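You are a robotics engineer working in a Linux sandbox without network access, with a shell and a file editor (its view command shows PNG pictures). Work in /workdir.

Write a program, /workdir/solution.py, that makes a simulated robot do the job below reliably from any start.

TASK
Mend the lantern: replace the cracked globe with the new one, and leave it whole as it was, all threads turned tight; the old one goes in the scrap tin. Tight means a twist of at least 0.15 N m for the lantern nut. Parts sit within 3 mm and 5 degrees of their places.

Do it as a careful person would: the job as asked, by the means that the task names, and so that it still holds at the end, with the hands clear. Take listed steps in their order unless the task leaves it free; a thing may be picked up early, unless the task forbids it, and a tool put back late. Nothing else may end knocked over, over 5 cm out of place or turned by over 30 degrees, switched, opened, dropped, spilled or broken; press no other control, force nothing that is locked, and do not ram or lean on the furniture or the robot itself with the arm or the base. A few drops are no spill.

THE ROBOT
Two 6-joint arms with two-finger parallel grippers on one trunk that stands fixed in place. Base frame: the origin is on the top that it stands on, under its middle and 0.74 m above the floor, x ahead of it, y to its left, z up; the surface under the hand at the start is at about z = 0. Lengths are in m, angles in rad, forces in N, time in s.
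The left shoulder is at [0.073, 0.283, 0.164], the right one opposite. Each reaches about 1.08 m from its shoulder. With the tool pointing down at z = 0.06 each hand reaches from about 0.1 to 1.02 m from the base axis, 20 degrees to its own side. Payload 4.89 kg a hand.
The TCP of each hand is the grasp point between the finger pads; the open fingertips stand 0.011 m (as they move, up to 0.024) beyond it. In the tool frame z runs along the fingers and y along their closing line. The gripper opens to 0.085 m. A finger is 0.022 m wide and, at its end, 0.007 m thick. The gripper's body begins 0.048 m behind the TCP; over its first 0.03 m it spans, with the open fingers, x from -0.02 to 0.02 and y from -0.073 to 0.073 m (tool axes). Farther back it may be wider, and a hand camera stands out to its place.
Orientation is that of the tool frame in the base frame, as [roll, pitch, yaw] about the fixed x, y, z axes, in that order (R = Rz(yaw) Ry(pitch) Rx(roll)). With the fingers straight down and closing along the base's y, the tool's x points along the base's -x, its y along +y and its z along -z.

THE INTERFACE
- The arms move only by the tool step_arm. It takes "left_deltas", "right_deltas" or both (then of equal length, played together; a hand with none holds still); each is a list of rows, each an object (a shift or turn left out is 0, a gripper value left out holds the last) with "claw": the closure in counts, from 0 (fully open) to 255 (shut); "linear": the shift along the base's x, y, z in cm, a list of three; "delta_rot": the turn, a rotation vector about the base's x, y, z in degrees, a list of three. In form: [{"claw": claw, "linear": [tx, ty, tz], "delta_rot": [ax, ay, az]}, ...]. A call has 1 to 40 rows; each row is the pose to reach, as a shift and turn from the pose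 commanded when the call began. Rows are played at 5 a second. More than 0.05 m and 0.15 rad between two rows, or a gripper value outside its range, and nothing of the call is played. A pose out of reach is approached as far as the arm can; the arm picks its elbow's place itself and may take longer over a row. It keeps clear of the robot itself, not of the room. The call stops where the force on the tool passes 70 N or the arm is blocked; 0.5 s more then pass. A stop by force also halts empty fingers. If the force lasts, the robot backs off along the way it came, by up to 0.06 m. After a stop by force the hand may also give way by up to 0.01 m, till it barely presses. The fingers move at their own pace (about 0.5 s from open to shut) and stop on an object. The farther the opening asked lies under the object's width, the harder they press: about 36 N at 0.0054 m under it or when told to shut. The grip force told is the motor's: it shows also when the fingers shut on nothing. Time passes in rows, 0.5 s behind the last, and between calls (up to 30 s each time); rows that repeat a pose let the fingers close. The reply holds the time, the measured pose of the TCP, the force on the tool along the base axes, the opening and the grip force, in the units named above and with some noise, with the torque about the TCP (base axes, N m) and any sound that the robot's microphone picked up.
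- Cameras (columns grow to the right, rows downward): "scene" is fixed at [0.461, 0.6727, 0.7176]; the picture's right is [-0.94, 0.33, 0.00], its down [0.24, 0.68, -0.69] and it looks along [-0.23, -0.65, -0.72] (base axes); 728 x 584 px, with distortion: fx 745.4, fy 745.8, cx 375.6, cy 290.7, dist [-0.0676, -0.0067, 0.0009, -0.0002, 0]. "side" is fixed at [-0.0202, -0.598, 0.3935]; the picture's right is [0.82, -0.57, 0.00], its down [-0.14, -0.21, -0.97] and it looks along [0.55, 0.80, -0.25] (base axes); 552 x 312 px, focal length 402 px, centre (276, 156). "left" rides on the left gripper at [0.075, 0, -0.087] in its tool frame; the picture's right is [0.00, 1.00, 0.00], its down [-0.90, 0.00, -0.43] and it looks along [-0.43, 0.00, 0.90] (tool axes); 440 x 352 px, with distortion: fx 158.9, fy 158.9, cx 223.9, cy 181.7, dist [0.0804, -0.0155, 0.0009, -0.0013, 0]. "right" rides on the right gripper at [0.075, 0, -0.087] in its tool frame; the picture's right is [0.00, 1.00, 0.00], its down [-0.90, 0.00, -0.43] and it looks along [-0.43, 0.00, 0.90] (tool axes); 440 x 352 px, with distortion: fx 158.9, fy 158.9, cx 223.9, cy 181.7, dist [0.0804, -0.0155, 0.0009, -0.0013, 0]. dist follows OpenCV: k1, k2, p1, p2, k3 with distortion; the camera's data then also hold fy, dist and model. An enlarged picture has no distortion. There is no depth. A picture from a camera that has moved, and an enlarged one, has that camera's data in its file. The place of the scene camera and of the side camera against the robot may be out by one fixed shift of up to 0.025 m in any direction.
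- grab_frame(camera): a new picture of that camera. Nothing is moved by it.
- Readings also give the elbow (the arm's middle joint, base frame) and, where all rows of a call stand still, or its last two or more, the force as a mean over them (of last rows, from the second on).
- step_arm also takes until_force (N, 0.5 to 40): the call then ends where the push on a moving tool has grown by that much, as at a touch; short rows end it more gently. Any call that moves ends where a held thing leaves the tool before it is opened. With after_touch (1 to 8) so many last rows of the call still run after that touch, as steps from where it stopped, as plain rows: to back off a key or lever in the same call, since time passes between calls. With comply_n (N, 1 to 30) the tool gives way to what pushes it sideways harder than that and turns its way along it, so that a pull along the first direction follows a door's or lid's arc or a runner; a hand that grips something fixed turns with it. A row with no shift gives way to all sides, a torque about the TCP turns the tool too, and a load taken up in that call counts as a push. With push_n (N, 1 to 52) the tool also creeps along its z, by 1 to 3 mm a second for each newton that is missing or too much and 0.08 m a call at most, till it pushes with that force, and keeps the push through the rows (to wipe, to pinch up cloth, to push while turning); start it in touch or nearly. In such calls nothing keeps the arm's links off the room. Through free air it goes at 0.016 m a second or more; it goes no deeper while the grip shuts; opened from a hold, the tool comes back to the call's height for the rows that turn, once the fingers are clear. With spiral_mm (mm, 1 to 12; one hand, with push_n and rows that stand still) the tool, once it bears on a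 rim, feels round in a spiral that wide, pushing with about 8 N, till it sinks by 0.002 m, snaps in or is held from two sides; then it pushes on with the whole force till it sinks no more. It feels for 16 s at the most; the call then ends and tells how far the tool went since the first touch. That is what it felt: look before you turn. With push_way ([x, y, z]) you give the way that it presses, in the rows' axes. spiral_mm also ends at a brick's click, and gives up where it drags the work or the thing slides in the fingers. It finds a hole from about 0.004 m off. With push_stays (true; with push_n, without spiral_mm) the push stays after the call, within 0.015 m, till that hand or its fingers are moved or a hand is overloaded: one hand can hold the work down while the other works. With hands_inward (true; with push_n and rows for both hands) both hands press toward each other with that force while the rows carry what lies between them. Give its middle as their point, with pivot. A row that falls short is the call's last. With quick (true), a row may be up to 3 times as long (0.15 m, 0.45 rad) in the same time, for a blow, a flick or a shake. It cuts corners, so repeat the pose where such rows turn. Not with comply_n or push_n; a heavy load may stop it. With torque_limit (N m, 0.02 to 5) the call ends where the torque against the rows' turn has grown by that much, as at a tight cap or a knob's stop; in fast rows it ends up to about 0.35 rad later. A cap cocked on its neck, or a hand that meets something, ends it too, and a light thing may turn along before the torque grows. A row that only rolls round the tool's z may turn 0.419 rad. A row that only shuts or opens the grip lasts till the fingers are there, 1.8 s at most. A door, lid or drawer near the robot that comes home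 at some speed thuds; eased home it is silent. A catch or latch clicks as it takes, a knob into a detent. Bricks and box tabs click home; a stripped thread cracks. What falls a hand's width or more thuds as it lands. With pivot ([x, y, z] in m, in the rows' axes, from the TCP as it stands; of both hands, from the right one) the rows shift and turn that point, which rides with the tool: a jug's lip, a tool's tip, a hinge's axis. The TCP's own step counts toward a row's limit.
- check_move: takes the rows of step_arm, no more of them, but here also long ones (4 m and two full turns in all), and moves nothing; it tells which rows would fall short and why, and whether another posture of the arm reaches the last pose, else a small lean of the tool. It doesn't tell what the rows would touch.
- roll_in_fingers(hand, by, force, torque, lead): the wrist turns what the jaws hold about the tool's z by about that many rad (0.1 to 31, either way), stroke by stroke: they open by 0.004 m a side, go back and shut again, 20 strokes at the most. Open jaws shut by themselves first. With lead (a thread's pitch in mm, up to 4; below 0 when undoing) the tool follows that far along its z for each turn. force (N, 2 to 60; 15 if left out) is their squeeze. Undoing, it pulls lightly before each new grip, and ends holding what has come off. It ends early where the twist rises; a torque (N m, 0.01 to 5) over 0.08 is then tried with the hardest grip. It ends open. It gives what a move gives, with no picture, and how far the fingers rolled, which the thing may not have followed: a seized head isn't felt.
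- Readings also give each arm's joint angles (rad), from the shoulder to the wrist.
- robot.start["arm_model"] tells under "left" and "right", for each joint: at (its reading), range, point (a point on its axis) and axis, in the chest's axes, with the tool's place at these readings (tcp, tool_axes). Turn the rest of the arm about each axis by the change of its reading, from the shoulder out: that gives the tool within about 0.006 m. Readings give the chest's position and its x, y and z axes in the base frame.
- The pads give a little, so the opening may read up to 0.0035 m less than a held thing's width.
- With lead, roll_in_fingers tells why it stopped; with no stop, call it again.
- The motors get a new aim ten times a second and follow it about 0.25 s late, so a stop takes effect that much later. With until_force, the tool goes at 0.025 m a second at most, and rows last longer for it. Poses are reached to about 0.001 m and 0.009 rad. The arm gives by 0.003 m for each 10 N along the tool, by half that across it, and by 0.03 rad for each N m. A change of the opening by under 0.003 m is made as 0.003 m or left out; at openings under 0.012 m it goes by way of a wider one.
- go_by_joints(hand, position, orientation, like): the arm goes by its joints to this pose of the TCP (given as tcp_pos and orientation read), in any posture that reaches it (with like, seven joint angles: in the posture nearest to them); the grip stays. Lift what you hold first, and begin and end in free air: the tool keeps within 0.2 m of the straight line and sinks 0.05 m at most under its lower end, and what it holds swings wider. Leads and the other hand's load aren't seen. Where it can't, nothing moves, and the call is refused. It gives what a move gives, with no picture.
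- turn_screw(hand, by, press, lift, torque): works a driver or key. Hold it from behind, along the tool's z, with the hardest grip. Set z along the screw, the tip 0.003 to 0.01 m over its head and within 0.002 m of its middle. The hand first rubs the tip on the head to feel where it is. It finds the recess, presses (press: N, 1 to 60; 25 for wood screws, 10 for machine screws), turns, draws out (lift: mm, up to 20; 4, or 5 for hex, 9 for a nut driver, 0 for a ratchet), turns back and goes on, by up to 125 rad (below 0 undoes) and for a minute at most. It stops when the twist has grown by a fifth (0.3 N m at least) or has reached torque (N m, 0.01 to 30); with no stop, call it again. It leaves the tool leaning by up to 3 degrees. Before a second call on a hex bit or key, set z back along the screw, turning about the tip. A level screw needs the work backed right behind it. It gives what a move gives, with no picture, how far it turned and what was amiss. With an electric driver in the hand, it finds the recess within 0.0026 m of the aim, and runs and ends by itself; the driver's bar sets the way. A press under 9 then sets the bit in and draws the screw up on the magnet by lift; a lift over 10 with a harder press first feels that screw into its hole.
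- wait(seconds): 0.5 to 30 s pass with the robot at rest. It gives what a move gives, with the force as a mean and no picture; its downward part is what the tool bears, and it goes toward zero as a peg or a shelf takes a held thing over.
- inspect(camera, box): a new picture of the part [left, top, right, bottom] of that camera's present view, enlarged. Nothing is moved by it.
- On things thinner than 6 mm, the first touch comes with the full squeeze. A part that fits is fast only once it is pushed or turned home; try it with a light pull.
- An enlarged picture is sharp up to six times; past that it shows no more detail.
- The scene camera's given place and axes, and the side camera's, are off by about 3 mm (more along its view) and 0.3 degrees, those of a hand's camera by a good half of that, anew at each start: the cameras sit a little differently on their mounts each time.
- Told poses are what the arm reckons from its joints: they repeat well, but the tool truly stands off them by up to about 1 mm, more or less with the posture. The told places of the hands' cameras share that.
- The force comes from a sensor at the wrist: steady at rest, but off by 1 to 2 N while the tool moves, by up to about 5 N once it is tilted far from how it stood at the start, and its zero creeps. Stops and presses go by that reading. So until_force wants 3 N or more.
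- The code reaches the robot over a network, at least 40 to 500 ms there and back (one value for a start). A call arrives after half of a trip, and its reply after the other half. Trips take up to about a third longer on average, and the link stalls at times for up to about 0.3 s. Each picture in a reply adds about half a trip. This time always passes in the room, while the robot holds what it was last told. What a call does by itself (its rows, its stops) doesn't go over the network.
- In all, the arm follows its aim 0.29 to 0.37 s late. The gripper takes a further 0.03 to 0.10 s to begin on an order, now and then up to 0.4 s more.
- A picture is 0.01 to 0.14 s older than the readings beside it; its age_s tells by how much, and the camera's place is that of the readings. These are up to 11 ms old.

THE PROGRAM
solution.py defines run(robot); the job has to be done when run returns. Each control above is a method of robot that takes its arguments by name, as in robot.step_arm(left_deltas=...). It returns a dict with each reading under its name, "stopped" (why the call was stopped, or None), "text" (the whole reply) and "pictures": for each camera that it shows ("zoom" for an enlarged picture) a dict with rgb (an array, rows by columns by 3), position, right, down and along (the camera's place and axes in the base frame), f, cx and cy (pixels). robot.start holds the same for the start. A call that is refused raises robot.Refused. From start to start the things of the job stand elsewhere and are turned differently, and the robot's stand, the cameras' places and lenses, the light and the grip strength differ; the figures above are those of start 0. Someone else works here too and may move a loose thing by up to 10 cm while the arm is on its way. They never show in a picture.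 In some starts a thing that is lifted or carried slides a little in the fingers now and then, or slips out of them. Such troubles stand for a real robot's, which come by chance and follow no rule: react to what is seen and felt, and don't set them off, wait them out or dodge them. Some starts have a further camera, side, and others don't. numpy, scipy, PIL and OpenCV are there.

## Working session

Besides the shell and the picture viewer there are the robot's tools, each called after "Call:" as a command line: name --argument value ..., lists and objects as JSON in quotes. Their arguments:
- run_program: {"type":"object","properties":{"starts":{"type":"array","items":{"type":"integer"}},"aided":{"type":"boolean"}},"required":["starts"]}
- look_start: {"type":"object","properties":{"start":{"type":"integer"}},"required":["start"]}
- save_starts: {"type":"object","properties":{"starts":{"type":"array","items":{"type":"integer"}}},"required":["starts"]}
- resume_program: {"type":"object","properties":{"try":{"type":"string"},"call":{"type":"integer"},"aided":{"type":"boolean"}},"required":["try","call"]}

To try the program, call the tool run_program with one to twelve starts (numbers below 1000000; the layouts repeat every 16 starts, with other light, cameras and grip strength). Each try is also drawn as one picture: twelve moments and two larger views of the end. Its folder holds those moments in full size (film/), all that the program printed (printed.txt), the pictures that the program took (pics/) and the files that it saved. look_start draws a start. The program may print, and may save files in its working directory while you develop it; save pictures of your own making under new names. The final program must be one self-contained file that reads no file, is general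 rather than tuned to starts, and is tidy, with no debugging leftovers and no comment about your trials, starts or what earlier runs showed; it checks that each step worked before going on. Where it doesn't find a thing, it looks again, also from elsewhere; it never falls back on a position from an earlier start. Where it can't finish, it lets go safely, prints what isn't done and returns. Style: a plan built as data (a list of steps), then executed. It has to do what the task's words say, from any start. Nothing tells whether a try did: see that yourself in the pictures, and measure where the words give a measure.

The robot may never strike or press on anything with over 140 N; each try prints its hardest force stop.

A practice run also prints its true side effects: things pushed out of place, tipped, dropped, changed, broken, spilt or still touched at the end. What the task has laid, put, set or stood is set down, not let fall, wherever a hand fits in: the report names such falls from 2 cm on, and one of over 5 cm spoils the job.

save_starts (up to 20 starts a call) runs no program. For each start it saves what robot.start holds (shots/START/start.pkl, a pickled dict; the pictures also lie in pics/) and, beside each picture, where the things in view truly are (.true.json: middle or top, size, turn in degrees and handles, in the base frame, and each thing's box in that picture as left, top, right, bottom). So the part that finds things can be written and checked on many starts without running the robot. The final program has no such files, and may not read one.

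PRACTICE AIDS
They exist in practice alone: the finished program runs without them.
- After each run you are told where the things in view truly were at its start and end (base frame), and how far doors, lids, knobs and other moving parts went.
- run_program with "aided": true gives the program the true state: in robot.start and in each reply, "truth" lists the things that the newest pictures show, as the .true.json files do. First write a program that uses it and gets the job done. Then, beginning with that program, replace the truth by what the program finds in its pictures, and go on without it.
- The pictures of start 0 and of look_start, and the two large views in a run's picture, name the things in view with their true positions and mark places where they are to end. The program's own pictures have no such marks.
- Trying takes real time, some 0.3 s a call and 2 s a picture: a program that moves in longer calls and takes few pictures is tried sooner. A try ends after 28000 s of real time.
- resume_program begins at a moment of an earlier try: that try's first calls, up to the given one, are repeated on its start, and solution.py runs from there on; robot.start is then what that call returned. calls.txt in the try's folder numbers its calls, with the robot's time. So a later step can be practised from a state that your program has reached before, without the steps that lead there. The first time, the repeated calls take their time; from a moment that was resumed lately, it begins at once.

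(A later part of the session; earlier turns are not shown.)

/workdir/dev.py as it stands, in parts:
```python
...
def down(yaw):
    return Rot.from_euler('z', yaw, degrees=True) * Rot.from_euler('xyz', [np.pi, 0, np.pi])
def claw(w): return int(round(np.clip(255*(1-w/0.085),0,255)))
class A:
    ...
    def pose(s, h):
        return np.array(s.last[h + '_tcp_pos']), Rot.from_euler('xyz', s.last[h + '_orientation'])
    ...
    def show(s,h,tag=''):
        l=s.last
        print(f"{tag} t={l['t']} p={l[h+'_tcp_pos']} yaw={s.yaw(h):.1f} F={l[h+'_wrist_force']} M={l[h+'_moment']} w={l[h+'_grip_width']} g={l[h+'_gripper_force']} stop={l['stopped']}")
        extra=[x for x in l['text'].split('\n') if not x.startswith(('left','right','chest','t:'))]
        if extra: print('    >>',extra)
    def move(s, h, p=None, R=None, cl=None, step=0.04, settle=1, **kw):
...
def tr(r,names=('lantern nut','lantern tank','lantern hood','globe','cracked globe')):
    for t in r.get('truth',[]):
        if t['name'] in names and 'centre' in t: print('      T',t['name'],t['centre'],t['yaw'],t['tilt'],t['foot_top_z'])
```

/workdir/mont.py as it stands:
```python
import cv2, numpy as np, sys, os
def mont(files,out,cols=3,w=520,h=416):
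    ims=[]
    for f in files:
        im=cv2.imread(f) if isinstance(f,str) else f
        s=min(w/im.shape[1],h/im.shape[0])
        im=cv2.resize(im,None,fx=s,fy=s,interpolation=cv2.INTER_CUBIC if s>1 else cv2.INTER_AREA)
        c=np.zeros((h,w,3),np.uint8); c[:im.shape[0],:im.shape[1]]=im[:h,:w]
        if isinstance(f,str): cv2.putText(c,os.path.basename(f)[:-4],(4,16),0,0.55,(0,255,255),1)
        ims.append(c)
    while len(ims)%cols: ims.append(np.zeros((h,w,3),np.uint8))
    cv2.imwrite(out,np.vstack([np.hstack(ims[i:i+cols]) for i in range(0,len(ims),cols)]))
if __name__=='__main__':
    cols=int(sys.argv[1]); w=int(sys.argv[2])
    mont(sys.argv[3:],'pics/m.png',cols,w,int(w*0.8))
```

```bash
cd /workdir; cat runs/005*/printed.txt | grep -v "0.147, 0.163"
```

```text
move t=2.6 p=[0.4496, -0.3504, 0.3495] yaw=0.0 F=[0.1, 0.0, -0.4] M=[0.0, 0.03, 0.0] w=0.0852 g=0.1 stop=None
move t=5.3 p=[0.3459, 0.0523, 0.33] yaw=-0.0 F=[0.6, -0.2, 0.7] M=[0.04, 0.1, 0.01] w=0.0852 g=0.1 stop=None
move t=9.9 p=[0.3461, 0.0521, 0.2399] yaw=-131.8 F=[0.1, 0.2, 0.3] M=[-0.01, 0.01, 0.03] w=0.0372 g=0.0 stop=None
move t=12.4 p=[0.3459, 0.0522, 0.1799] yaw=-132.1 F=[0.3, -0.6, 0.1] M=[0.08, 0.03, 0.02] w=0.0372 g=0.1 stop=None
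rows t=24.9 p=[0.3458, 0.0521, 0.1796] yaw=-132.1 F=[0.5, -0.4, -0.8] M=[0.06, 0.07, 0.01] w=0.0372 g=0.0 stop=None
real 21.52567982673645
      T lantern tank [0.344, 0.1, 0.086] -87.0 0 [0.012, 0.16]
      T lantern nut [0.346, 0.052, 0.156] -145.0 0 [0.148, 0.164]
move t=26.2 p=[0.3459, 0.052, 0.1818] yaw=-132.0 F=[0.0, 0.3, -0.3] M=[-0.06, -0.02, 0.0] w=0.0372 g=0.1 stop=None
rows t=38.6 p=[0.3464, 0.0523, 0.181] yaw=-131.9 F=[-0.2, 0.1, -0.2] M=[-0.01, -0.03, 0.01] w=0.0372 g=0.1 stop=None
real 21.403192043304443
      T lantern tank [0.344, 0.1, 0.086] -87.0 0 [0.012, 0.16]
      T lantern nut [0.346, 0.052, 0.157] 171.0 0 [0.149, 0.165]
move t=39.9 p=[0.3459, 0.0514, 0.1829] yaw=-132.2 F=[0.5, 0.1, -0.3] M=[0.0, 0.07, 0.0] w=0.0372 g=0.2 stop=None
rows t=52.3 p=[0.346, 0.0517, 0.1823] yaw=-132.2 F=[0.3, 0.0, 0.2] M=[0.01, 0.02, 0.01] w=0.0372 g=0.1 stop=None
real 20.64597988128662
      T lantern tank [0.343, 0.099, 0.086] -87.0 0 [0.012, 0.16]
      T lantern nut [0.346, 0.051, 0.158] 134.0 0 [0.15, 0.166]
move t=53.6 p=[0.3459, 0.0518, 0.1831] yaw=-132.1 F=[0.6, -0.1, 0.0] M=[0.03, 0.07, 0.0] w=0.0372 g=0.1 stop=None
rows t=65.4 p=[0.3461, 0.0518, 0.1834] yaw=-131.8 F=[0.1, -0.6, -0.4] M=[0.1, 0.03, 0.01] w=0.0368 g=0.1 stop=None
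real 16.764707565307617
move t=66.5 p=[0.3454, 0.0521, 0.1843] yaw=-132.2 F=[0.4, -0.8, -0.4] M=[0.12, 0.07, 0.01] w=0.0368 g=0.0 stop=None
rows t=78.7 p=[0.3459, 0.0519, 0.1838] yaw=-132.2 F=[0.7, -0.2, 0.0] M=[0.03, 0.1, -0.01] w=0.0372 g=0.1 stop=None
real 17.03131127357483
move t=79.8 p=[0.3459, 0.0519, 0.1848] yaw=-132.1 F=[0.7, -0.3, -0.2] M=[0.03, 0.09, 0.01] w=0.0372 g=0.1 stop=None
rows t=92.0 p=[0.3458, 0.0518, 0.185] yaw=-132.1 F=[0.6, 0.2, 0.6] M=[-0.05, 0.08, 0.02] w=0.0368 g=0.1 stop=None
real 16.45639991760254
move t=93.2 p=[0.3459, 0.0526, 0.186] yaw=-131.6 F=[-0.1, -0.3, -0.5] M=[0.03, -0.01, 0.01] w=0.0368 g=0.1 stop=None
rows t=105.3 p=[0.3457, 0.0518, 0.1863] yaw=-131.6 F=[-0.3, -0.2, -0.2] M=[0.03, -0.03, 0.01] w=0.0368 g=0.0 stop=None
real 16.353415966033936
move t=106.5 p=[0.346, 0.0525, 0.1869] yaw=-132.2 F=[-0.1, 0.2, -0.5] M=[-0.01, -0.03, 0.02] w=0.0368 g=0.1 stop=None
rows t=118.7 p=[0.3459, 0.0521, 0.1864] yaw=-132.4 F=[0.9, -0.9, 0.1] M=[0.12, 0.13, 0.0] w=0.0376 g=0.0 stop=None
real 17.209765195846558
move t=119.8 p=[0.3459, 0.0521, 0.1885] yaw=-131.9 F=[0.5, -0.2, -0.2] M=[0.02, 0.08, -0.02] w=0.0376 g=0.0 stop=None
rows t=132.2 p=[0.3459, 0.0521, 0.1878] yaw=-131.7 F=[-0.2, -0.1, -0.7] M=[0.0, -0.04, 0.03] w=0.0376 g=0.0 stop=None
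real 16.413001537322998
move t=133.3 p=[0.346, 0.0521, 0.1894] yaw=-132.2 F=[0.2, 0.5, -0.5] M=[-0.07, 0.04, 0.01] w=0.0376 g=0.0 stop=None
rows t=145.7 p=[0.3463, 0.0521, 0.1891] yaw=-131.9 F=[0.1, -0.8, -0.9] M=[0.11, 0.0, 0.01] w=0.0372 g=0.0 stop=None
real 15.751299142837524
      T lantern tank [0.343, 0.099, 0.086] -87.0 0 [0.012, 0.16]
      T lantern nut [0.346, 0.051, 0.161] 112.0 0 [0.153, 0.17]
move t=147.0 p=[0.346, 0.0522, 0.1898] yaw=-131.9 F=[-0.3, 0.3, -0.1] M=[-0.04, -0.02, 0.02] w=0.0372 g=0.0 stop=None
rows t=149.6 p=[0.3457, 0.0522, 0.1899] yaw=-38.4 F=[-0.7, -0.2, -0.2] M=[0.03, -0.03, 0.02] w=0.0268 g=17.2 stop=None
rows t=151.2 p=[0.3457, 0.052, 0.191] yaw=-38.5 F=[-0.5, -0.4, -0.4] M=[0.05, -0.04, 0.03] w=0.0268 g=16.5 stop=None
      T lantern tank [0.343, 0.099, 0.086] -87.0 0 [0.012, 0.16]
      T lantern nut [0.346, 0.052, 0.162] -151.0 0 [0.154, 0.17]
rows t=152.8 p=[0.3457, 0.052, 0.1907] yaw=-38.5 F=[-0.6, -0.7, 0.0] M=[0.1, -0.07, 0.01] w=0.0372 g=0.1 stop=None
move t=156.4 p=[0.3458, 0.0522, 0.1898] yaw=-131.7 F=[-0.4, -0.6, -0.5] M=[0.08, -0.03, -0.01] w=0.0372 g=0.0 stop=None
rows t=159.0 p=[0.346, 0.0521, 0.1901] yaw=-37.7 F=[-0.1, 0.1, -0.3] M=[0.04, -0.01, 0.01] w=0.0268 g=20.6 stop=None
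rows t=160.5 p=[0.3461, 0.052, 0.1901] yaw=-37.8 F=[-0.2, -0.4, -0.8] M=[0.07, -0.01, 0.01] w=0.0268 g=21.3 stop=None
      T lantern tank [0.343, 0.099, 0.086] -87.0 0 [0.012, 0.16]
      T lantern nut [0.346, 0.051, 0.162] -61.0 0 [0.153, 0.17]
rows t=162.2 p=[0.3461, 0.052, 0.19] yaw=-37.8 F=[0.0, -0.3, -0.6] M=[0.06, -0.01, 0.01] w=0.0372 g=0.0 stop=None
move t=165.8 p=[0.3461, 0.052, 0.1897] yaw=-132.0 F=[0.0, -0.2, -0.1] M=[0.05, -0.01, 0.02] w=0.0372 g=0.2 stop=None
rows t=168.8 p=[0.3461, 0.052, 0.1897] yaw=-38.1 F=[-0.4, 0.2, -0.5] M=[-0.01, -0.02, -0.01] w=0.0268 g=16.4 stop=None
rows t=170.3 p=[0.3462, 0.052, 0.1907] yaw=-38.2 F=[0.1, -0.2, -0.8] M=[0.04, 0.02, -0.01] w=0.0268 g=17.0 stop=None
      T lantern tank [0.343, 0.099, 0.086] -87.0 0 [0.012, 0.16]
      T lantern nut [0.346, 0.051, 0.162] 29.0 0 [0.154, 0.17]
rows t=172.0 p=[0.3461, 0.0519, 0.1893] yaw=-38.2 F=[-0.2, 0.0, -0.5] M=[0.01, -0.03, 0.0] w=0.0372 g=0.0 stop=None
move t=175.6 p=[0.346, 0.0519, 0.1908] yaw=-131.9 F=[0.3, -0.7, -0.5] M=[0.09, 0.04, 0.01] w=0.0372 g=0.1 stop=None
rows t=178.4 p=[0.3462, 0.0525, 0.1927] yaw=-37.8 F=[-1.4, 0.4, 4.8] M=[0.06, 0.05, 0.0] w=0.024 g=1.2 stop=None
rows t=179.9 p=[0.3462, 0.0525, 0.1928] yaw=-37.8 F=[-0.6, 0.0, 2.7] M=[0.07, 0.04, 0.0] w=0.024 g=1.0 stop=None
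      T lantern tank [0.343, 0.099, 0.086] -87.0 0 [0.012, 0.159]
      T lantern nut [0.346, 0.051, 0.162] 121.0 1 [0.153, 0.17]
rows t=181.6 p=[0.3461, 0.0524, 0.1912] yaw=-37.8 F=[0.2, -0.2, -0.7] M=[0.02, 0.0, 0.03] w=0.0368 g=0.1 stop=None
move t=185.2 p=[0.3457, 0.0517, 0.1908] yaw=-131.9 F=[0.6, 0.4, 0.0] M=[-0.06, 0.07, 0.03] w=0.0368 g=0.1 stop=None
rows t=187.6 p=[0.3458, 0.0517, 0.1927] yaw=-38.1 F=[-0.9, 0.9, 4.8] M=[-0.05, 0.03, 0.02] w=0.024 g=0.4 stop=None
rows t=189.1 p=[0.3458, 0.0517, 0.1928] yaw=-38.1 F=[-0.2, 0.9, 2.5] M=[-0.08, 0.05, 0.01] w=0.024 g=0.3 stop=None
      T lantern tank [0.343, 0.099, 0.086] -87.0 0 [0.012, 0.159]
      T lantern nut [0.346, 0.051, 0.161] -143.0 0 [0.153, 0.169]
rows t=190.8 p=[0.3458, 0.0517, 0.1908] yaw=-38.1 F=[0.0, 0.4, -0.8] M=[-0.05, 0.0, 0.01] w=0.0368 g=0.1 stop=None
move t=194.4 p=[0.346, 0.0522, 0.1905] yaw=-131.8 F=[-0.2, -0.2, 0.0] M=[0.03, -0.03, 0.01] w=0.0368 g=0.0 stop=None
rows t=197.0 p=[0.345, 0.0507, 0.1932] yaw=-38.0 F=[-6.0, -4.7, 4.8] M=[-0.03, 0.09, -0.02] w=0.022 g=4.4 stop=None
rows t=198.6 p=[0.3453, 0.0508, 0.1934] yaw=-37.9 F=[-5.0, -4.6, 2.4] M=[-0.08, 0.1, -0.01] w=0.022 g=3.8 stop=None
      T lantern tank [0.343, 0.098, 0.086] -85.0 0 [0.012, 0.16]
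      T lantern nut [0.347, 0.051, 0.163] -52.0 6 [0.153, 0.172]
rows t=200.3 p=[0.3459, 0.0523, 0.1908] yaw=-37.9 F=[-0.2, -0.3, 0.0] M=[0.05, -0.02, 0.01] w=0.0368 g=0.1 stop=None
move t=203.8 p=[0.3464, 0.0521, 0.191] yaw=-132.1 F=[0.8, 0.0, -0.4] M=[-0.02, 0.11, 0.01] w=0.0368 g=0.2 stop=None
rows t=210.8 p=[0.3466, 0.0516, 0.193] yaw=-38.0 F=[-0.1, -0.9, 2.9] M=[0.04, -0.01, 0.0] w=0.024 g=0.6 stop=None
rows t=212.3 p=[0.3466, 0.0516, 0.193] yaw=-38.0 F=[-0.3, -1.0, 2.7] M=[0.07, -0.03, 0.0] w=0.024 g=0.3 stop=None
      T lantern tank [0.343, 0.098, 0.086] -85.0 0 [0.012, 0.159]
      T lantern nut [0.347, 0.051, 0.161] 41.0 0 [0.153, 0.169]
rows t=214.1 p=[0.3464, 0.0516, 0.1917] yaw=-38.0 F=[-0.3, -0.5, 0.0] M=[0.09, -0.03, 0.01] w=0.0368 g=0.1 stop=None
move t=217.6 p=[0.3458, 0.052, 0.1914] yaw=-132.1 F=[-0.5, -0.2, -0.3] M=[0.02, -0.09, 0.0] w=0.0368 g=0.0 stop=None
rows t=220.4 p=[0.3463, 0.0519, 0.1928] yaw=-38.3 F=[-0.2, -1.8, 4.6] M=[-0.06, 0.03, -0.01] w=0.024 g=0.1 stop=None
rows t=222.0 p=[0.3457, 0.0516, 0.193] yaw=-38.3 F=[0.2, -1.3, 2.5] M=[0.02, 0.0, 0.0] w=0.0236 g=0.1 stop=None
      T lantern tank [0.343, 0.098, 0.086] -85.0 0 [0.012, 0.159]
      T lantern nut [0.347, 0.051, 0.161] 135.0 1 [0.153, 0.17]
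rows t=223.7 p=[0.3462, 0.0527, 0.191] yaw=-37.8 F=[0.4, -0.1, 0.0] M=[0.01, 0.05, 0.0] w=0.0368 g=0.1 stop=None
move t=227.3 p=[0.3457, 0.0521, 0.192] yaw=-132.1 F=[0.5, -0.5, 0.2] M=[0.04, 0.06, 0.0] w=0.0368 g=0.0 stop=None
rows t=229.6 p=[0.3461, 0.0507, 0.1931] yaw=-38.0 F=[0.0, -1.4, 2.9] M=[0.03, -0.08, -0.01] w=0.0236 g=0.7 stop=None
rows t=231.2 p=[0.3456, 0.0516, 0.193] yaw=-38.2 F=[0.6, -0.7, -0.1] M=[0.1, 0.1, -0.01] w=0.0236 g=0.0 stop=None
      T lantern tank [0.343, 0.099, 0.086] -85.0 0 [0.012, 0.16]
      T lantern nut [0.347, 0.051, 0.161] -129.0 0 [0.153, 0.17]
rows t=232.9 p=[0.3456, 0.0515, 0.1918] yaw=-38.2 F=[0.9, -0.8, -0.1] M=[0.11, 0.1, 0.01] w=0.0368 g=0.0 stop=None
move t=236.5 p=[0.346, 0.0521, 0.1921] yaw=-132.0 F=[0.4, 0.0, -0.4] M=[-0.02, 0.06, 0.01] w=0.0368 g=0.1 stop=None
rows t=238.9 p=[0.3461, 0.0518, 0.193] yaw=-37.9 F=[0.2, -1.2, 3.1] M=[0.13, 0.02, 0.0] w=0.0236 g=0.1 stop=None
rows t=240.5 p=[0.3461, 0.0518, 0.1931] yaw=-38.0 F=[0.0, -0.8, 1.1] M=[0.12, 0.02, 0.01] w=0.0236 g=0.1 stop=None
      T lantern tank [0.343, 0.099, 0.086] -85.0 0 [0.012, 0.16]
      T lantern nut [0.348, 0.051, 0.161] -30.0 0 [0.153, 0.17]
rows t=242.2 p=[0.3459, 0.0517, 0.1921] yaw=-38.0 F=[0.1, -0.6, -0.1] M=[0.05, 0.01, 0.01] w=0.0368 g=0.1 stop=None
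move t=245.8 p=[0.3463, 0.0524, 0.1921] yaw=-131.9 F=[0.9, -0.2, -0.9] M=[0.03, 0.11, 0.0] w=0.0368 g=0.0 stop=None
rows t=248.1 p=[0.3464, 0.0519, 0.1929] yaw=-37.6 F=[0.1, -0.4, 2.3] M=[0.0, 0.06, 0.0] w=0.0236 g=0.0 stop=None
rows t=249.7 p=[0.3464, 0.052, 0.193] yaw=-37.9 F=[0.2, 0.5, -0.3] M=[-0.06, 0.05, 0.01] w=0.0236 g=0.0 stop=None
      T lantern tank [0.343, 0.099, 0.086] -85.0 0 [0.012, 0.16]
      T lantern nut [0.348, 0.051, 0.161] 64.0 0 [0.153, 0.17]
rows t=251.4 p=[0.3465, 0.0521, 0.192] yaw=-37.9 F=[0.1, -0.3, -0.6] M=[0.01, 0.0, -0.01] w=0.0368 g=0.1 stop=None
move t=254.9 p=[0.3459, 0.0522, 0.1927] yaw=-131.9 F=[0.2, -0.4, 0.1] M=[0.06, 0.02, 0.05] w=0.0368 g=0.0 stop=None
rows t=257.3 p=[0.346, 0.0521, 0.1931] yaw=-38.0 F=[0.0, 0.0, -0.5] M=[-0.02, -0.02, 0.0] w=0.0236 g=0.1 stop=None
rows t=258.9 p=[0.3457, 0.0521, 0.194] yaw=-38.1 F=[0.1, -0.5, -0.3] M=[0.05, -0.01, 0.0] w=0.0236 g=0.1 stop=None
      T lantern tank [0.343, 0.099, 0.086] -85.0 0 [0.012, 0.16]
      T lantern nut [0.347, 0.051, 0.161] 110.0 0 [0.153, 0.17]
rows t=260.6 p=[0.3459, 0.052, 0.1933] yaw=-38.1 F=[0.0, -0.2, -0.2] M=[0.02, -0.01, 0.0] w=0.0368 g=0.1 stop=None
move t=264.2 p=[0.3458, 0.0522, 0.1921] yaw=-132.1 F=[0.0, -0.5, -0.3] M=[0.06, -0.02, 0.0] w=0.0368 g=0.0 stop=None
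rows t=266.6 p=[0.3458, 0.052, 0.1929] yaw=-38.1 F=[-0.6, -0.4, -0.2] M=[0.07, -0.06, 0.01] w=0.0236 g=0.1 stop=None
rows t=268.1 p=[0.3458, 0.052, 0.1929] yaw=-38.1 F=[-0.4, -0.4, -0.2] M=[0.09, -0.06, 0.01] w=0.0236 g=0.1 stop=None
      T lantern tank [0.343, 0.099, 0.086] -85.0 0 [0.012, 0.16]
      T lantern nut [0.347, 0.051, 0.161] -151.0 0 [0.153, 0.169]
rows t=269.8 p=[0.3459, 0.0521, 0.192] yaw=-38.1 F=[0.1, 0.1, -0.1] M=[-0.01, 0.02, 0.01] w=0.0368 g=0.0 stop=None
move t=273.4 p=[0.346, 0.0518, 0.1932] yaw=-131.7 F=[0.4, -1.1, 0.0] M=[0.16, 0.04, -0.01] w=0.0368 g=0.1 stop=None
rows t=275.8 p=[0.3459, 0.0519, 0.1931] yaw=-37.7 F=[0.8, -0.1, -0.4] M=[0.0, 0.08, 0.03] w=0.024 g=0.0 stop=None
rows t=277.3 p=[0.3458, 0.052, 0.1942] yaw=-37.8 F=[0.4, -0.2, -0.6] M=[0.03, 0.05, 0.01] w=0.024 g=0.1 stop=None
      T lantern tank [0.343, 0.099, 0.086] -85.0 0 [0.012, 0.16]
      T lantern nut [0.347, 0.051, 0.161] -149.0 0 [0.153, 0.17]
rows t=279.0 p=[0.3458, 0.0522, 0.193] yaw=-37.8 F=[0.4, 0.0, -0.6] M=[-0.01, 0.02, 0.01] w=0.0368 g=0.0 stop=None
move t=282.6 p=[0.3459, 0.0522, 0.1933] yaw=-132.0 F=[-0.1, -0.1, -0.8] M=[0.02, -0.03, 0.01] w=0.0368 g=0.2 stop=None
rows t=285.2 p=[0.3457, 0.052, 0.1936] yaw=-38.1 F=[0.6, 0.1, -0.5] M=[-0.01, 0.08, 0.02] w=0.024 g=0.1 stop=None
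rows t=286.7 p=[0.3457, 0.0521, 0.1946] yaw=-38.2 F=[0.5, 0.3, -0.7] M=[-0.05, 0.06, 0.01] w=0.024 g=0.0 stop=None
      T lantern tank [0.343, 0.099, 0.086] -85.0 0 [0.012, 0.16]
      T lantern nut [0.347, 0.051, 0.161] -149.0 0 [0.153, 0.17]
rows t=288.4 p=[0.3456, 0.0521, 0.1936] yaw=-38.2 F=[0.5, 0.6, -0.1] M=[-0.1, 0.07, 0.0] w=0.0368 g=0.0 stop=None
move t=292.0 p=[0.3465, 0.0517, 0.1936] yaw=-132.1 F=[-0.1, -0.3, -0.2] M=[0.04, -0.01, -0.01] w=0.0368 g=0.1 stop=None
rows t=294.4 p=[0.3465, 0.0517, 0.1934] yaw=-38.0 F=[0.1, 0.9, -0.5] M=[-0.14, 0.0, 0.03] w=0.024 g=0.0 stop=None
rows t=295.9 p=[0.3465, 0.0518, 0.1944] yaw=-38.1 F=[0.3, 0.8, -0.6] M=[-0.13, 0.02, 0.03] w=0.024 g=0.0 stop=None
      T lantern tank [0.343, 0.099, 0.086] -85.0 0 [0.012, 0.16]
      T lantern nut [0.347, 0.051, 0.161] -149.0 0 [0.153, 0.17]
rows t=297.6 p=[0.3464, 0.0519, 0.1934] yaw=-38.1 F=[0.6, 0.3, -0.6] M=[-0.06, 0.09, 0.01] w=0.0368 g=0.1 stop=None
move t=301.2 p=[0.3462, 0.0518, 0.1939] yaw=-131.9 F=[0.1, 0.1, 0.0] M=[-0.02, 0.0, 0.0] w=0.0368 g=0.0 stop=None
```

```bash
cd /workdir; cat > solution.py <<'E'
import sys; sys.path.insert(0,'/workdir')
from dev import *
def run(robot):
    h='left'
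    cmd=np.array(robot.start['left_tcp_pos']); 
    def go(d,n=1,settle=0,tag=''):
        nonlocal cmd
        rows=[dict(linear=list(np.array(d)*100*k/n)) for k in list(range(1,n+1))+[n]*settle]
        r=robot.step_arm(left_deltas=rows); cmd=cmd+d
        print(tag,np.round(np.array(d)*1000,1),'err',np.round((np.array(r['left_tcp_pos'])-cmd)*1000,1),np.round(np.degrees((Rot.from_euler('xyz',r['left_orientation'])*down(0).inv()).as_rotvec()),2),r['left_wrist_force'])
    def wait():
        r=robot.wait(seconds=1); print('  wait',np.round((np.array(r['left_tcp_pos'])-cmd)*1000,1),r['left_wrist_force'])
    robot.step_arm(right_deltas=[dict(linear=[-k,-3*k,0]) for k in range(1,10)])
    go([-0.2,-0.15,-0.1],8); wait(); wait()
    for k in range(5): go([0.0003,0,0])
    for k in range(5): go([-0.0003,0,0])
    for k in range(5): go([0,0,0.0003])
    for k in range(4): go([0,0.0003,0])
    go([0,0,-0.03],3,2); wait(); go([0,0,0.03],3,2); wait(); go([0,0,-0.03],10,2);  go([0,0,0.03],10,2)
    go([0.03,0,0],3,2); go([-0.03,0,0],3,2); go([0,0.03,0],3,2); go([0,-0.03,0],3,2)
    for k in range(4): go([0,0,-0.005],2,0)
    print(robot.check_move(left_deltas=[dict(linear=[-15,20,-20])]))
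    print(robot.check_move(left_deltas=[dict(linear=[0,0,1]),dict(linear=[0,0,0],delta_rot=[0,0,170])])['text'])
E
```

```text
(no output)
```

Call:
run_program --starts '[0]'

```text
start 0: the program ran to its end; ended at 52 s after 39 calls; force stops 0; side effects: none; picture: runs/006_start0/film.png
truly, at the start (base frame, m): lantern tank middle [0.344, 0.1, 0.086], turned -87.0 degrees; globe middle [0.353, 0.223, 0.057], turned -146.0 degrees; lantern hood middle [0.344, 0.1, 0.17], turned -87.0 degrees; lantern nut middle [0.341, 0.148, 0.155], turned -87.0 degrees; lantern nut middle [0.346, 0.052, 0.155], turned -87.0 degrees; cracked globe middle [0.344, 0.1, 0.097], turned -87.0 degrees; scrap tin top [0.331, -0.097, 0.016], turned -89.0 degrees; lantern leaflet middle [0.586, 0.045, 0.133], turned -94.0 degrees; left sixth garden window middle [0.83, -0.118, 0.229], turned to 0.0 degrees (shut 0.0, open 70.0); right fifth garden window middle [0.83, 0.468, 0.229], turned to 0.0 degrees (shut 0.0, open 70.0); scrap tin middle [0.331, -0.097, 0.025], turned -89.0 degrees; lantern work board middle [0.307, 0.112, 0.006], turned -89.0 degrees
truly, at the end (base frame, m): lantern tank middle [0.344, 0.1, 0.086], turned -87.0 degrees; globe middle [0.353, 0.223, 0.057], turned -146.0 degrees; lantern hood middle [0.344, 0.1, 0.17], turned -87.0 degrees; lantern nut middle [0.341, 0.148, 0.155], turned -87.0 degrees; lantern nut middle [0.346, 0.052, 0.155], turned -87.0 degrees; cracked globe middle [0.344, 0.1, 0.097], turned -87.0 degrees; scrap tin top [0.331, -0.097, 0.016], turned -89.0 degrees; lantern work board middle [0.307, 0.112, 0.006], turned -89.0 degrees; lantern leaflet middle [0.586, 0.045, 0.133], turned -94.0 degrees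; scrap tin middle [0.331, -0.097, 0.025], turned -89.0 degrees; left sixth garden window middle [0.83, -0.118, 0.229], turned to 0.0 degrees (shut 0.0, open 70.0)
truly, parts that move: left sixth garden window turns from 0 (shut) to 70 (open) degrees: 0 at the start, 0 to 0 on the way, 0 at the end; right fifth garden window turns from 0 (shut) to 70 (open) degrees: 0 at the start, 0 to 0 on the way, 0 at the end
[ 0.09  0.06 -0.02] [0.2, -0.1, 0.4]
 [-0.3  0.   0. ] err [-0.4  0.2 -0.4] [ 0.09  0.06 -0.02] [0.4, -0.6, -0.1]
 [-0.3  0.   0. ] err [-0.1  0.2 -0.4] [ 0.09  0.06 -0.02] [0.3, -0.4, 0.0]
 [-0.3  0.   0. ] err [ 0.2  0.2 -0.4] [ 0.09  0.06 -0.02] [0.5, -0.5, 0.2]
 [-0.3  0.   0. ] err [ 0.5  0.2 -0.4] [ 0.09  0.06 -0.02] [0.6, -0.7, 0.1]
 [0.  0.  0.3] err [-0.3  0.5  0.2] [ 0.09  0.06 -0.02] [0.4, -0.3, -0.5]
 [0.  0.  0.3] err [-0.2  0.5 -0.1] [ 0.09  0.06 -0.02] [0.8, -0.5, -0.4]
 [0.  0.  0.3] err [-0.2  0.5 -0.4] [ 0.09  0.06 -0.02] [0.2, -0.2, -0.6]
 [0.  0.  0.3] err [-0.4  0.7  0.3] [ 0.09  0.06 -0.02] [0.6, 0.3, -0.1]
 [0.  0.  0.3] err [-0.3  0.7 -0. ] [ 0.09  0.06 -0.02] [0.3, 0.3, -0.4]
 [0.  0.3 0. ] err [-0.3  0.4  0.1] [ 0.09  0.06 -0.02] [0.5, 0.3, -0.4]
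 [0.  0.3 0. ] err [-0.3  0.1  0.1] [ 0.09  0.06 -0.02] [0.4, 0.3, -0.3]
 [0.  0.3 0. ] err [-0.3 -0.2  0.1] [ 0.09  0.06 -0.02] [0.8, 0.2, -0.2]
 [0.  0.3 0. ] err [-0.1  0.3 -0.1] [ 0.09  0.06 -0.02] [0.4, -0.6, 0.0]
 [  0.   0. -30.] err [0.1 0.1 0.1] [ 0.09  0.06 -0.02] [0.0, -0.3, 0.3]
  wait [0.1 0.1 0.2] [0.0, -0.2, 0.2]
 [ 0.  0. 30.] err [-0.4  0.3  0.2] [ 0.09  0.06 -0.02] [0.5, -0.7, 0.0]
  wait [-0.4  0.3  0.2] [0.4, -0.7, 0.0]
 [  0.   0. -30.] err [-0.4  0.3  0.1] [ 0.09  0.06 -0.02] [0.4, -1.0, 0.0]
 [ 0.  0. 30.] err [-0.2  0.1  0.2] [ 0.09  0.06 -0.02] [0.4, 0.1, 0.2]
 [30.  0.  0.] err [ 0.1  0.5 -0.3] [ 0.09  0.06 -0.02] [0.1, 0.3, 0.3]
 [-30.   0.   0.] err [-0.1  0.6 -0.3] [ 0.09  0.06 -0.02] [0.2, 0.1, -0.2]
 [ 0. 30.  0.] err [-0.3  0.   0.5] [ 0.09  0.06 -0.02] [0.3, -0.8, -0.6]
 [  0. -30.   0.] err [-0.5  0.1  0.3] [ 0.09  0.06 -0.02] [-0.1, 0.2, -0.5]
 [ 0.  0. -5.] err [-0.3  0.1  0.1] [ 0.09  0.06 -0.02] [0.4, -0.8, -0.2]
 [ 0.  0. -5.] err [-0.2  0.  -0.1] [ 0.09  0.06 -0.02] [0.7, 0.0, 0.0]
 [ 0.  0. -5.] err [-0.4  0.   0.2] [ 0.09  0.06 -0.02] [0.8, -0.2, 0.3]
 [ 0.  0. -5.] err [-0.2  0.1  0.2] [ 0.09  0.06 -0.02] [-0.6, -0.1, 0.6]
{'stopped': None, 'text': "left hand would fall short: row 1 (row 1: the arm would meet the robot's body; short by 0.12 m and 0.0 rad; no clear posture reaches the last pose from here)", 'left hand would fall short': "row 1 (row 1: the arm would meet the robot's body; short by 0.12 m and 0.0 rad; no clear posture reaches the last pose from here)", 'pictures': {}}
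left hand would fall short: row 2 (row 2: joint 6 at its end (1 is at the shoulder); short by 0.002 m and 0.244 rad; another posture of the arm reaches the last pose)
```

```bash
cd /workdir; cat runs/006*/printed.txt | head -14
```

```text
 [-200. -150. -100.] err [-0.5  0.3 -0.3] [ 0.21 -0.   -0.02] [0.3, -0.4, 0.3]
  wait [-0.4  0.5 -0.3] [0.2, 0.0, 0.2]
  wait [-0.4  0.5 -0.3] [0.2, -0.3, 0.5]
 [0.3 0.  0. ] err [ 0.1  0.2 -0.5] [ 0.09  0.06 -0.02] [-0.1, -0.3, 0.0]
 [0.3 0.  0. ] err [-0.2  0.1 -0.6] [ 0.09  0.06 -0.02] [0.1, -0.6, 0.2]
 [0.3 0.  0. ] err [-0.5  0.1 -0.6] [ 0.09  0.06 -0.02] [0.0, -0.2, -0.1]
 [0.3 0.  0. ] err [-0.8  0.1 -0.6] [ 0.09  0.06 -0.02] [0.1, -0.3, 0.0]
 [0.3 0.  0. ] err [ 0.1 -0.1 -0.7] [ 0.09  0.06 -0.02] [0.6, -0.2, 0.4]
 [-0.3  0.   0. ] err [ 0.3 -0.1 -0.7] [ 0.09  0.06 -0.02] [0.2, -0.1, 0.4]
 [-0.3  0.   0. ] err [-0.4  0.2 -0.4] [ 0.09  0.06 -0.02] [0.4, -0.6, -0.1]
 [-0.3  0.   0. ] err [-0.1  0.2 -0.4] [ 0.09  0.06 -0.02] [0.3, -0.4, 0.0]
 [-0.3  0.   0. ] err [ 0.2  0.2 -0.4] [ 0.09  0.06 -0.02] [0.5, -0.5, 0.2]
 [-0.3  0.   0. ] err [ 0.5  0.2 -0.4] [ 0.09  0.06 -0.02] [0.6, -0.7, 0.1]
 [0.  0.  0.3] err [-0.3  0.5  0.2] [ 0.09  0.06 -0.02] [0.4, -0.3, -0.5]
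```

```bash
cd /workdir; cat >> dev.py <<'E'

class B(A):
    """one hand with a tracked commanded pose"""
    def __init__(s,robot,h='left'):
        super().__init__(robot); s.h=h; s.sync(); s.quiet=False
    def sync(s): s.p,s.R=s.pose(s.h)
    def cyaw(s): return np.degrees((s.R*down(0).inv()).as_euler('xyz')[2])
    def play(s,rows,tag='',**kw):
        s.last=s.r.step_arm(**{s.h+'_deltas':rows},**kw)
        if s.last['stopped']: s.sync()
        else:
            s.p=s.p+np.array(rows[-1].get('linear',[0,0,0]))/100
            s.R=Rot.from_rotvec(rows[-1].get('delta_rot',[0,0,0]),degrees=True)*s.R
        if tag or s.last['stopped']: s.show(s.h,tag)
        return s.last
    def go(s,p=None,yaw=None,cl=None,step=0.04,settle=1,tag='',z=None,**kw):
        p=s.p.copy() if p is None else np.array(p,float)
        if z is not None: p=np.array([p[0],p[1],z])
        d=p-s.p
        y0=s.cyaw(); y1=y0 if yaw is None else yaw
        n=int(max(1,np.ceil(np.linalg.norm(d)/step),np.ceil(abs(y1-y0)/8)))
        rows=[dict(linear=list(d*100*k/n),delta_rot=list((down(y0+(y1-y0)*k/n)*s.R.inv()).as_rotvec(degrees=True))) for k in list(range(1,n+1))+[n]*settle]
        if cl is not None:
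            for r in rows: r['claw']=cl
        return s.play(rows,tag,**kw)
    def grip(s,w,tag=''):
        return s.play([dict(claw=claw(w))]*2,tag)
    def look(s,pt,half,tag=''):
        p,R=s.pose(s.h); c=p+R.apply([0.075,0,-0.087])
        d=R.inv().apply(np.array(pt)-c); z=d@[-0.43,0,0.903]
        x=d[1]/z; y=(d@[-0.903,0,-0.43])/z; k=1+0.08*(x*x+y*y)
        cam=s.r.start['pictures'].get(s.h,dict(f=158.9,cx=223.9,cy=181.7)) if 'pictures' in s.r.start else dict(f=158.9,cx=223.9,cy=181.7)
        u=cam['cx']+cam['f']*x*k; v=cam['cy']+cam['f']*y*k
        hv=max(30,half*cam['f']/z); hu=hv*1.25
        r=s.r.inspect(camera=s.h,box=[int(max(0,u-hu)),int(max(0,v-hv)),int(min(440,u+hu)),int(min(352,v+hv))])
        if tag:
            pickle.dump(dict(pic=r['pictures']['zoom'],truth=r.get('truth'),p=p,rpy=s.last[s.h+'_orientation'],w=s.last[s.h+'_grip_width']),open(f'pk_{tag}.pkl','wb'))
        return r
    def strokes(s,n,ang,dz=0,C=0.024,O=0.037,**kw):
        rows=[]; m=int(np.ceil(abs(ang)/23.9))
        for j in range(n):
            L=[0,0,dz*100*j]
            rows+=[dict(claw=claw(C),linear=L)]+[dict(linear=L,delta_rot=[0,0,ang*k/m]) for k in range(1,m+1)]+[dict(claw=claw(O),linear=L,delta_rot=[0,0,ang])]+[dict(linear=L,delta_rot=[0,0,ang*k/m]) for k in range(m-1,-1,-1)]
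        return s.play(rows,**kw)
SIDE=pickle.load(open('/workdir/shots/0/start.pkl','rb'))['pictures']
def fixed(robot,cam,p,half):
    c=SIDE[cam]; d=np.array(p)-c['position']; z=d@c['along']
    u=c['cx']+c['f']*(d@c['right'])/z; v=c['cy']+c['f']*(d@c['down'])/z
    H,W=c['rgb'].shape[:2]; hv=half*c['f']/z; hu=hv*W/H
    return robot.inspect(camera=cam,box=[int(max(0,u-hu)),int(max(0,v-hv)),int(min(W,u+hu)),int(min(H,v+hv))])
E
cat > solution.py <<'E'
import sys; sys.path.insert(0,'/workdir')
from dev import *
def run(robot):
    a = B(robot)
    T = robot.start['truth']
    nuts=sorted([np.array(t['centre']) for t in T if t['name']=='lantern nut'],key=lambda p:p[1])
    g=lambda n:[t for t in T if t['name']==n and 'centre' in t][0]
    tank=g('lantern tank'); c=np.array(tank['centre']); y0=tank['yaw']
    a.move('right', [0.45, -0.4, 0.35])
    a.go([0.345,0.1,0.38]); a.look([0.32,0.1,0.012],0.25,'survey')
    for k,y in enumerate((0,-60,-120,-180)):
        a.go(c,yaw=y0+90+y,z=0.25,settle=2); a.look([c[0],c[1],0.163],0.06,f'cal{k}')
    park=[np.array([0.25,0.0,0]),np.array([0.24,0.08,0])]
    for i,n in enumerate(nuts):
        a.go(n,yaw=y0,z=0.23,cl=claw(0.037),settle=2); a.look([n[0],n[1],0.163],0.03,f'nut{i}')
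        a.go(yaw=y0-45); a.go(n,z=0.179,step=0.012)
        for k in range(8):
            a.strokes(4,92); a.go(z=min(0.1835,0.179+0.001*(k+1)),settle=0)
        a.go(yaw=y0); a.grip(0.022,'grip'); a.look([n[0],n[1],0.17],0.022,f'nutgrip{i}')
        a.go(z=0.1935,step=0.002,until_force=4,tag='pull')
        a.go(z=0.225,tag='up'); tr(a.look([n[0],n[1],0.19],0.04,f'nuthand{i}'),['lantern nut'])
        fixed(robot,'side',n+[0,0,0.025],0.04)
        a.go(park[i],z=0.225); a.go(z=0.06); a.go(z=0.035,step=0.003,until_force=4,tag='set')
        a.grip(0.045); a.go(z=0.09,settle=2); tr(a.look(park[i]+[0,0,0.028],0.04,f'nutpark{i}'),['lantern nut']); a.go(z=0.23)
    a.go(c,z=0.25,yaw=y0+90,cl=claw(0.055),settle=2); a.look([c[0],c[1],0.163],0.055,'hood')
    fixed(robot,'side',c+[0,0,0.07],0.04)
    a.go(z=0.195,step=0.012,until_force=5,tag='athood'); a.grip(0.03,'grip'); a.look([c[0],c[1],0.163],0.05,'hoodgrip')
    a.go(z=0.215,step=0.003,until_force=6,tag='pull'); a.go(z=0.235,settle=3,tag='up'); tr(a.look([c[0],c[1],0.18],0.055,'hoodhand'),['lantern hood','lantern tank'])
    fixed(robot,'side',c+[0,0,0.1],0.045)
    hp=np.array([0.34,0.34,0])
    a.go(hp,z=0.235,yaw=-60); a.go(z=0.085); a.go(z=0.055,step=0.003,until_force=4,tag='set'); a.grip(0.06); a.go(z=0.12,settle=2); tr(a.look(hp+[0,0,0.03],0.06,'hoodpark'),['lantern hood'])
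    a.go(z=0.23); a.go(c,z=0.21,yaw=y0,cl=0,settle=2); a.look([c[0],c[1],0.142],0.06,'old')
    fixed(robot,'side',c+[0,0,0.06],0.035)
    a.go(z=0.135,step=0.012,until_force=5,tag='atold'); a.grip(0.05,'grip'); a.look([c[0],c[1],0.142],0.04,'oldgrip')
    a.go(z=0.15,step=0.003,until_force=6,tag='pull'); a.go(z=0.255,step=0.02,settle=3,tag='up'); tr(a.look([c[0],c[1],0.22],0.06,'oldhand'),['cracked globe'])
    tin=np.array(g('scrap tin')['centre'])
    a.go(tin,z=0.255); a.go(z=0.12); a.go(z=0.09,step=0.003,until_force=4,tag='set'); a.grip(0.085); a.go(z=0.2,settle=2); tr(a.look(tin,0.09,'tin'),['cracked globe'])
    a.go(z=0.23); a.go(c,z=0.2,yaw=y0+90,settle=2); a.look([c[0],c[1],0.11],0.07,'seat');a.look([c[0],c[1],0.16],0.05,'rods')
    fixed(robot,'side',c+[0,0,-0.02],0.035); fixed(robot,'scene',c+[0,0,0.02],0.08)
E
```

```text
(no output)
```

Call:
run_program --starts '[0]' --aided true

```text
start 0: the program ran to its end; ended at 334 s after 117 calls; force stops 0; side effects: none; picture: runs/007_start0/film.png
truly, at the start (base frame, m): lantern tank middle [0.344, 0.1, 0.086], turned -87.0 degrees; globe middle [0.353, 0.223, 0.057], turned -146.0 degrees; lantern hood middle [0.344, 0.1, 0.17], turned -87.0 degrees; lantern nut middle [0.341, 0.148, 0.155], turned -87.0 degrees; lantern nut middle [0.346, 0.052, 0.155], turned -87.0 degrees; cracked globe middle [0.344, 0.1, 0.097], turned -87.0 degrees; scrap tin top [0.331, -0.097, 0.016], turned -89.0 degrees; lantern leaflet middle [0.586, 0.045, 0.133], turned -94.0 degrees; left sixth garden window middle [0.83, -0.118, 0.229], turned to 0.0 degrees (shut 0.0, open 70.0); right fifth garden window middle [0.83, 0.468, 0.229], turned to 0.0 degrees (shut 0.0, open 70.0); scrap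 tin middle [0.331, -0.097, 0.025], turned -89.0 degrees; lantern work board middle [0.307, 0.112, 0.006], turned -89.0 degrees
truly, at the end (base frame, m): lantern tank middle [0.344, 0.1, 0.086], turned -87.0 degrees; globe middle [0.354, 0.223, 0.057], turned -146.0 degrees; lantern hood middle [0.341, 0.339, 0.038], turned -150.0 degrees; lantern nut middle [0.24, 0.08, 0.02], turned 107.0 degrees; lantern nut middle [0.25, 0.0, 0.02], turned 132.0 degrees; cracked globe middle [0.331, -0.097, 0.061], turned -87.0 degrees; scrap tin top [0.331, -0.097, 0.016], turned -89.0 degrees; lantern work board middle [0.307, 0.112, 0.006], turned -89.0 degrees; lantern leaflet middle [0.586, 0.045, 0.133], turned -94.0 degrees; scrap tin middle [0.331, -0.097, 0.025], turned -89.0 degrees
truly, parts that move: left sixth garden window turns from 0 (shut) to 70 (open) degrees: 0 at the start, 0 to 0 on the way, 0 at the end; right fifth garden window turns from 0 (shut) to 70 (open) degrees: 0 at the start, 0 to 0 on the way, 0 at the end
 commanded pose now lies on the row's line, as far along as the tool got
    >> ["stopped in row 9 (left hand): the force on the tool changed by as much as was asked; the commanded pose now lies on the row's line, as far along as the tool got"]
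      T lantern nut [0.24, 0.08, 0.02] 107.0 0 [0.012, 0.028]
      T lantern nut [0.25, 0.0, 0.02] 132.0 0 [0.012, 0.028]
athood t=287.1 p=[0.3441, 0.0999, 0.1955] yaw=3.0 F=[0.3, -0.2, -0.1] M=[0.03, 0.04, 0.01] w=0.0552 g=0.1 stop=None
grip t=289.5 p=[0.3441, 0.1, 0.1958] yaw=3.0 F=[0.2, 0.3, -0.4] M=[-0.05, 0.03, 0.0] w=0.0376 g=34.9 stop=None
pull t=292.1 p=[0.3439, 0.1, 0.2152] yaw=3.0 F=[0.0, -0.3, -1.2] M=[0.02, 0.01, 0.0] w=0.0376 g=34.5 stop=None
up t=293.6 p=[0.3436, 0.1002, 0.2352] yaw=3.0 F=[-0.3, 0.4, -1.3] M=[-0.07, -0.05, 0.0] w=0.0376 g=35.1 stop=None
      T lantern tank [0.344, 0.1, 0.086] -87.0 0 [0.012, 0.16]
      T lantern hood [0.345, 0.1, 0.209] -87.0 0 [0.183, 0.235]
set t=300.9 p=[0.3397, 0.3405, 0.0644] yaw=-59.9 F=[0.0, -0.2, 0.6] M=[-0.06, 0.24, 0.0] w=0.0376 g=35.1 stop=stopped in row 10 (left hand): the force on the tool changed by as much as was asked; the commanded pose now lies on the row's line, as far along as the tool got
    >> ["stopped in row 10 (left hand): the force on the tool changed by as much as was asked; the commanded pose now lies on the row's line, as far along as the tool got"]
      T lantern hood [0.341, 0.339, 0.038] -150.0 0 [0.012, 0.064]
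atold t=312.4 p=[0.3445, 0.0995, 0.1351] yaw=-86.8 F=[0.1, 0.4, 0.0] M=[-0.05, 0.01, 0.02] w=0.0852 g=0.1 stop=None
grip t=313.9 p=[0.3445, 0.0995, 0.1354] yaw=-87.3 F=[-0.1, 1.0, 2.8] M=[-0.11, 0.07, 0.03] w=0.054 g=20.6 stop=None
pull t=316.0 p=[0.3447, 0.0993, 0.1498] yaw=-87.3 F=[1.4, 0.3, -1.9] M=[-0.04, 0.19, -0.02] w=0.054 g=20.7 stop=None
up t=318.6 p=[0.3443, 0.0998, 0.2551] yaw=-87.3 F=[0.5, -0.2, -1.7] M=[0.02, 0.05, -0.01] w=0.054 g=20.3 stop=None
      T cracked globe [0.344, 0.1, 0.217] -87.0 0 [0.172, 0.262]
set t=324.9 p=[0.3311, -0.0973, 0.0996] yaw=-87.3 F=[0.2, -0.5, 0.9] M=[0.04, -0.03, 0.04] w=0.054 g=20.1 stop=stopped in row 9 (left hand): the force on the tool changed by as much as was asked; the commanded pose now lies on the row's line, as far along as the tool got
    >> ["stopped in row 9 (left hand): the force on the tool changed by as much as was asked; the commanded pose now lies on the row's line, as far along as the tool got"]
      T cracked globe [0.331, -0.097, 0.061] -87.0 0 [0.016, 0.106]
```

```bash
cd /workdir; cut -c1-150 runs/007*/printed.txt | grep -v ">>" | head -16; ls runs/007*/; P=runs/007_start0/pics; ls $P/*zoom.png | wc -l; python3 mont.py 4 480 $(ls $P/*zoom.png | sed -n '1,2p;4p;6,10p;16,23p')
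```

```text
move t=2.8 p=[0.4492, -0.4004, 0.35] yaw=0.0 F=[0.1, -0.3, -0.1] M=[0.05, 0.02, 0.0] w=0.0852 g=0.1 stop=None
grip t=134.2 p=[0.3463, 0.0523, 0.1838] yaw=-86.8 F=[0.2, 0.2, 0.0] M=[-0.03, 0.04, 0.0] w=0.0288 g=35.2 stop=None
pull t=136.6 p=[0.346, 0.0524, 0.1935] yaw=-86.8 F=[0.7, -0.5, -1.6] M=[0.07, 0.09, -0.01] w=0.0288 g=34.5 stop=None
up t=137.7 p=[0.3461, 0.0523, 0.2249] yaw=-86.8 F=[-0.4, 0.1, -0.7] M=[-0.01, -0.06, 0.0] w=0.0288 g=34.9 stop=None
      T lantern nut [0.341, 0.148, 0.155] -87.0 0 [0.147, 0.163]
      T lantern nut [0.346, 0.052, 0.203] 132.0 0 [0.195, 0.211]
set t=144.0 p=[0.2496, 0.0004, 0.0419] yaw=-86.8 F=[-0.2, 0.3, 0.4] M=[0.02, 0.03, 0.03] w=0.0288 g=35.4 stop=stopped in row 9 (left hand): the force 
      T lantern nut [0.341, 0.148, 0.155] -87.0 0 [0.147, 0.163]
      T lantern nut [0.25, 0.0, 0.02] 132.0 0 [0.012, 0.028]
grip t=265.3 p=[0.3416, 0.1477, 0.1833] yaw=-87.1 F=[0.0, -0.8, 0.0] M=[0.12, 0.02, 0.01] w=0.028 g=34.6 stop=None
pull t=267.6 p=[0.3413, 0.1477, 0.1935] yaw=-87.1 F=[0.6, -0.4, -1.5] M=[0.06, 0.08, -0.01] w=0.028 g=34.7 stop=None
up t=268.8 p=[0.3414, 0.1478, 0.2248] yaw=-87.1 F=[0.4, -0.8, -1.5] M=[0.1, 0.05, 0.0] w=0.028 g=34.8 stop=None
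      T lantern nut [0.342, 0.148, 0.203] 106.0 0 [0.195, 0.211]
      T lantern nut [0.25, 0.0, 0.02] 132.0 0 [0.012, 0.028]
set t=275.2 p=[0.2403, 0.0798, 0.0413] yaw=-87.1 F=[0.0, -0.3, -0.1] M=[0.03, 0.0, 0.02] w=0.028 g=34.8 stop=stopped in row 9 (left hand): the force o
      T lantern nut [0.24, 0.08, 0.02] 107.0 0 [0.012, 0.028]
calls.txt
film
film.png
pics
pk_cal0.pkl
pk_cal1.pkl
pk_cal2.pkl
pk_cal3.pkl
pk_hood.pkl
pk_hoodgrip.pkl
pk_hoodhand.pkl
pk_hoodpark.pkl
pk_nut0.pkl
pk_nut1.pkl
pk_nutgrip0.pkl
pk_nutgrip1.pkl
pk_nuthand0.pkl
pk_nuthand1.pkl
pk_nutpark0.pkl
pk_nutpark1.pkl
pk_old.pkl
pk_oldgrip.pkl
pk_oldhand.pkl
pk_rods.pkl
pk_seat.pkl
pk_survey.pkl
pk_tin.pkl
printed.txt
solution.py
30
```

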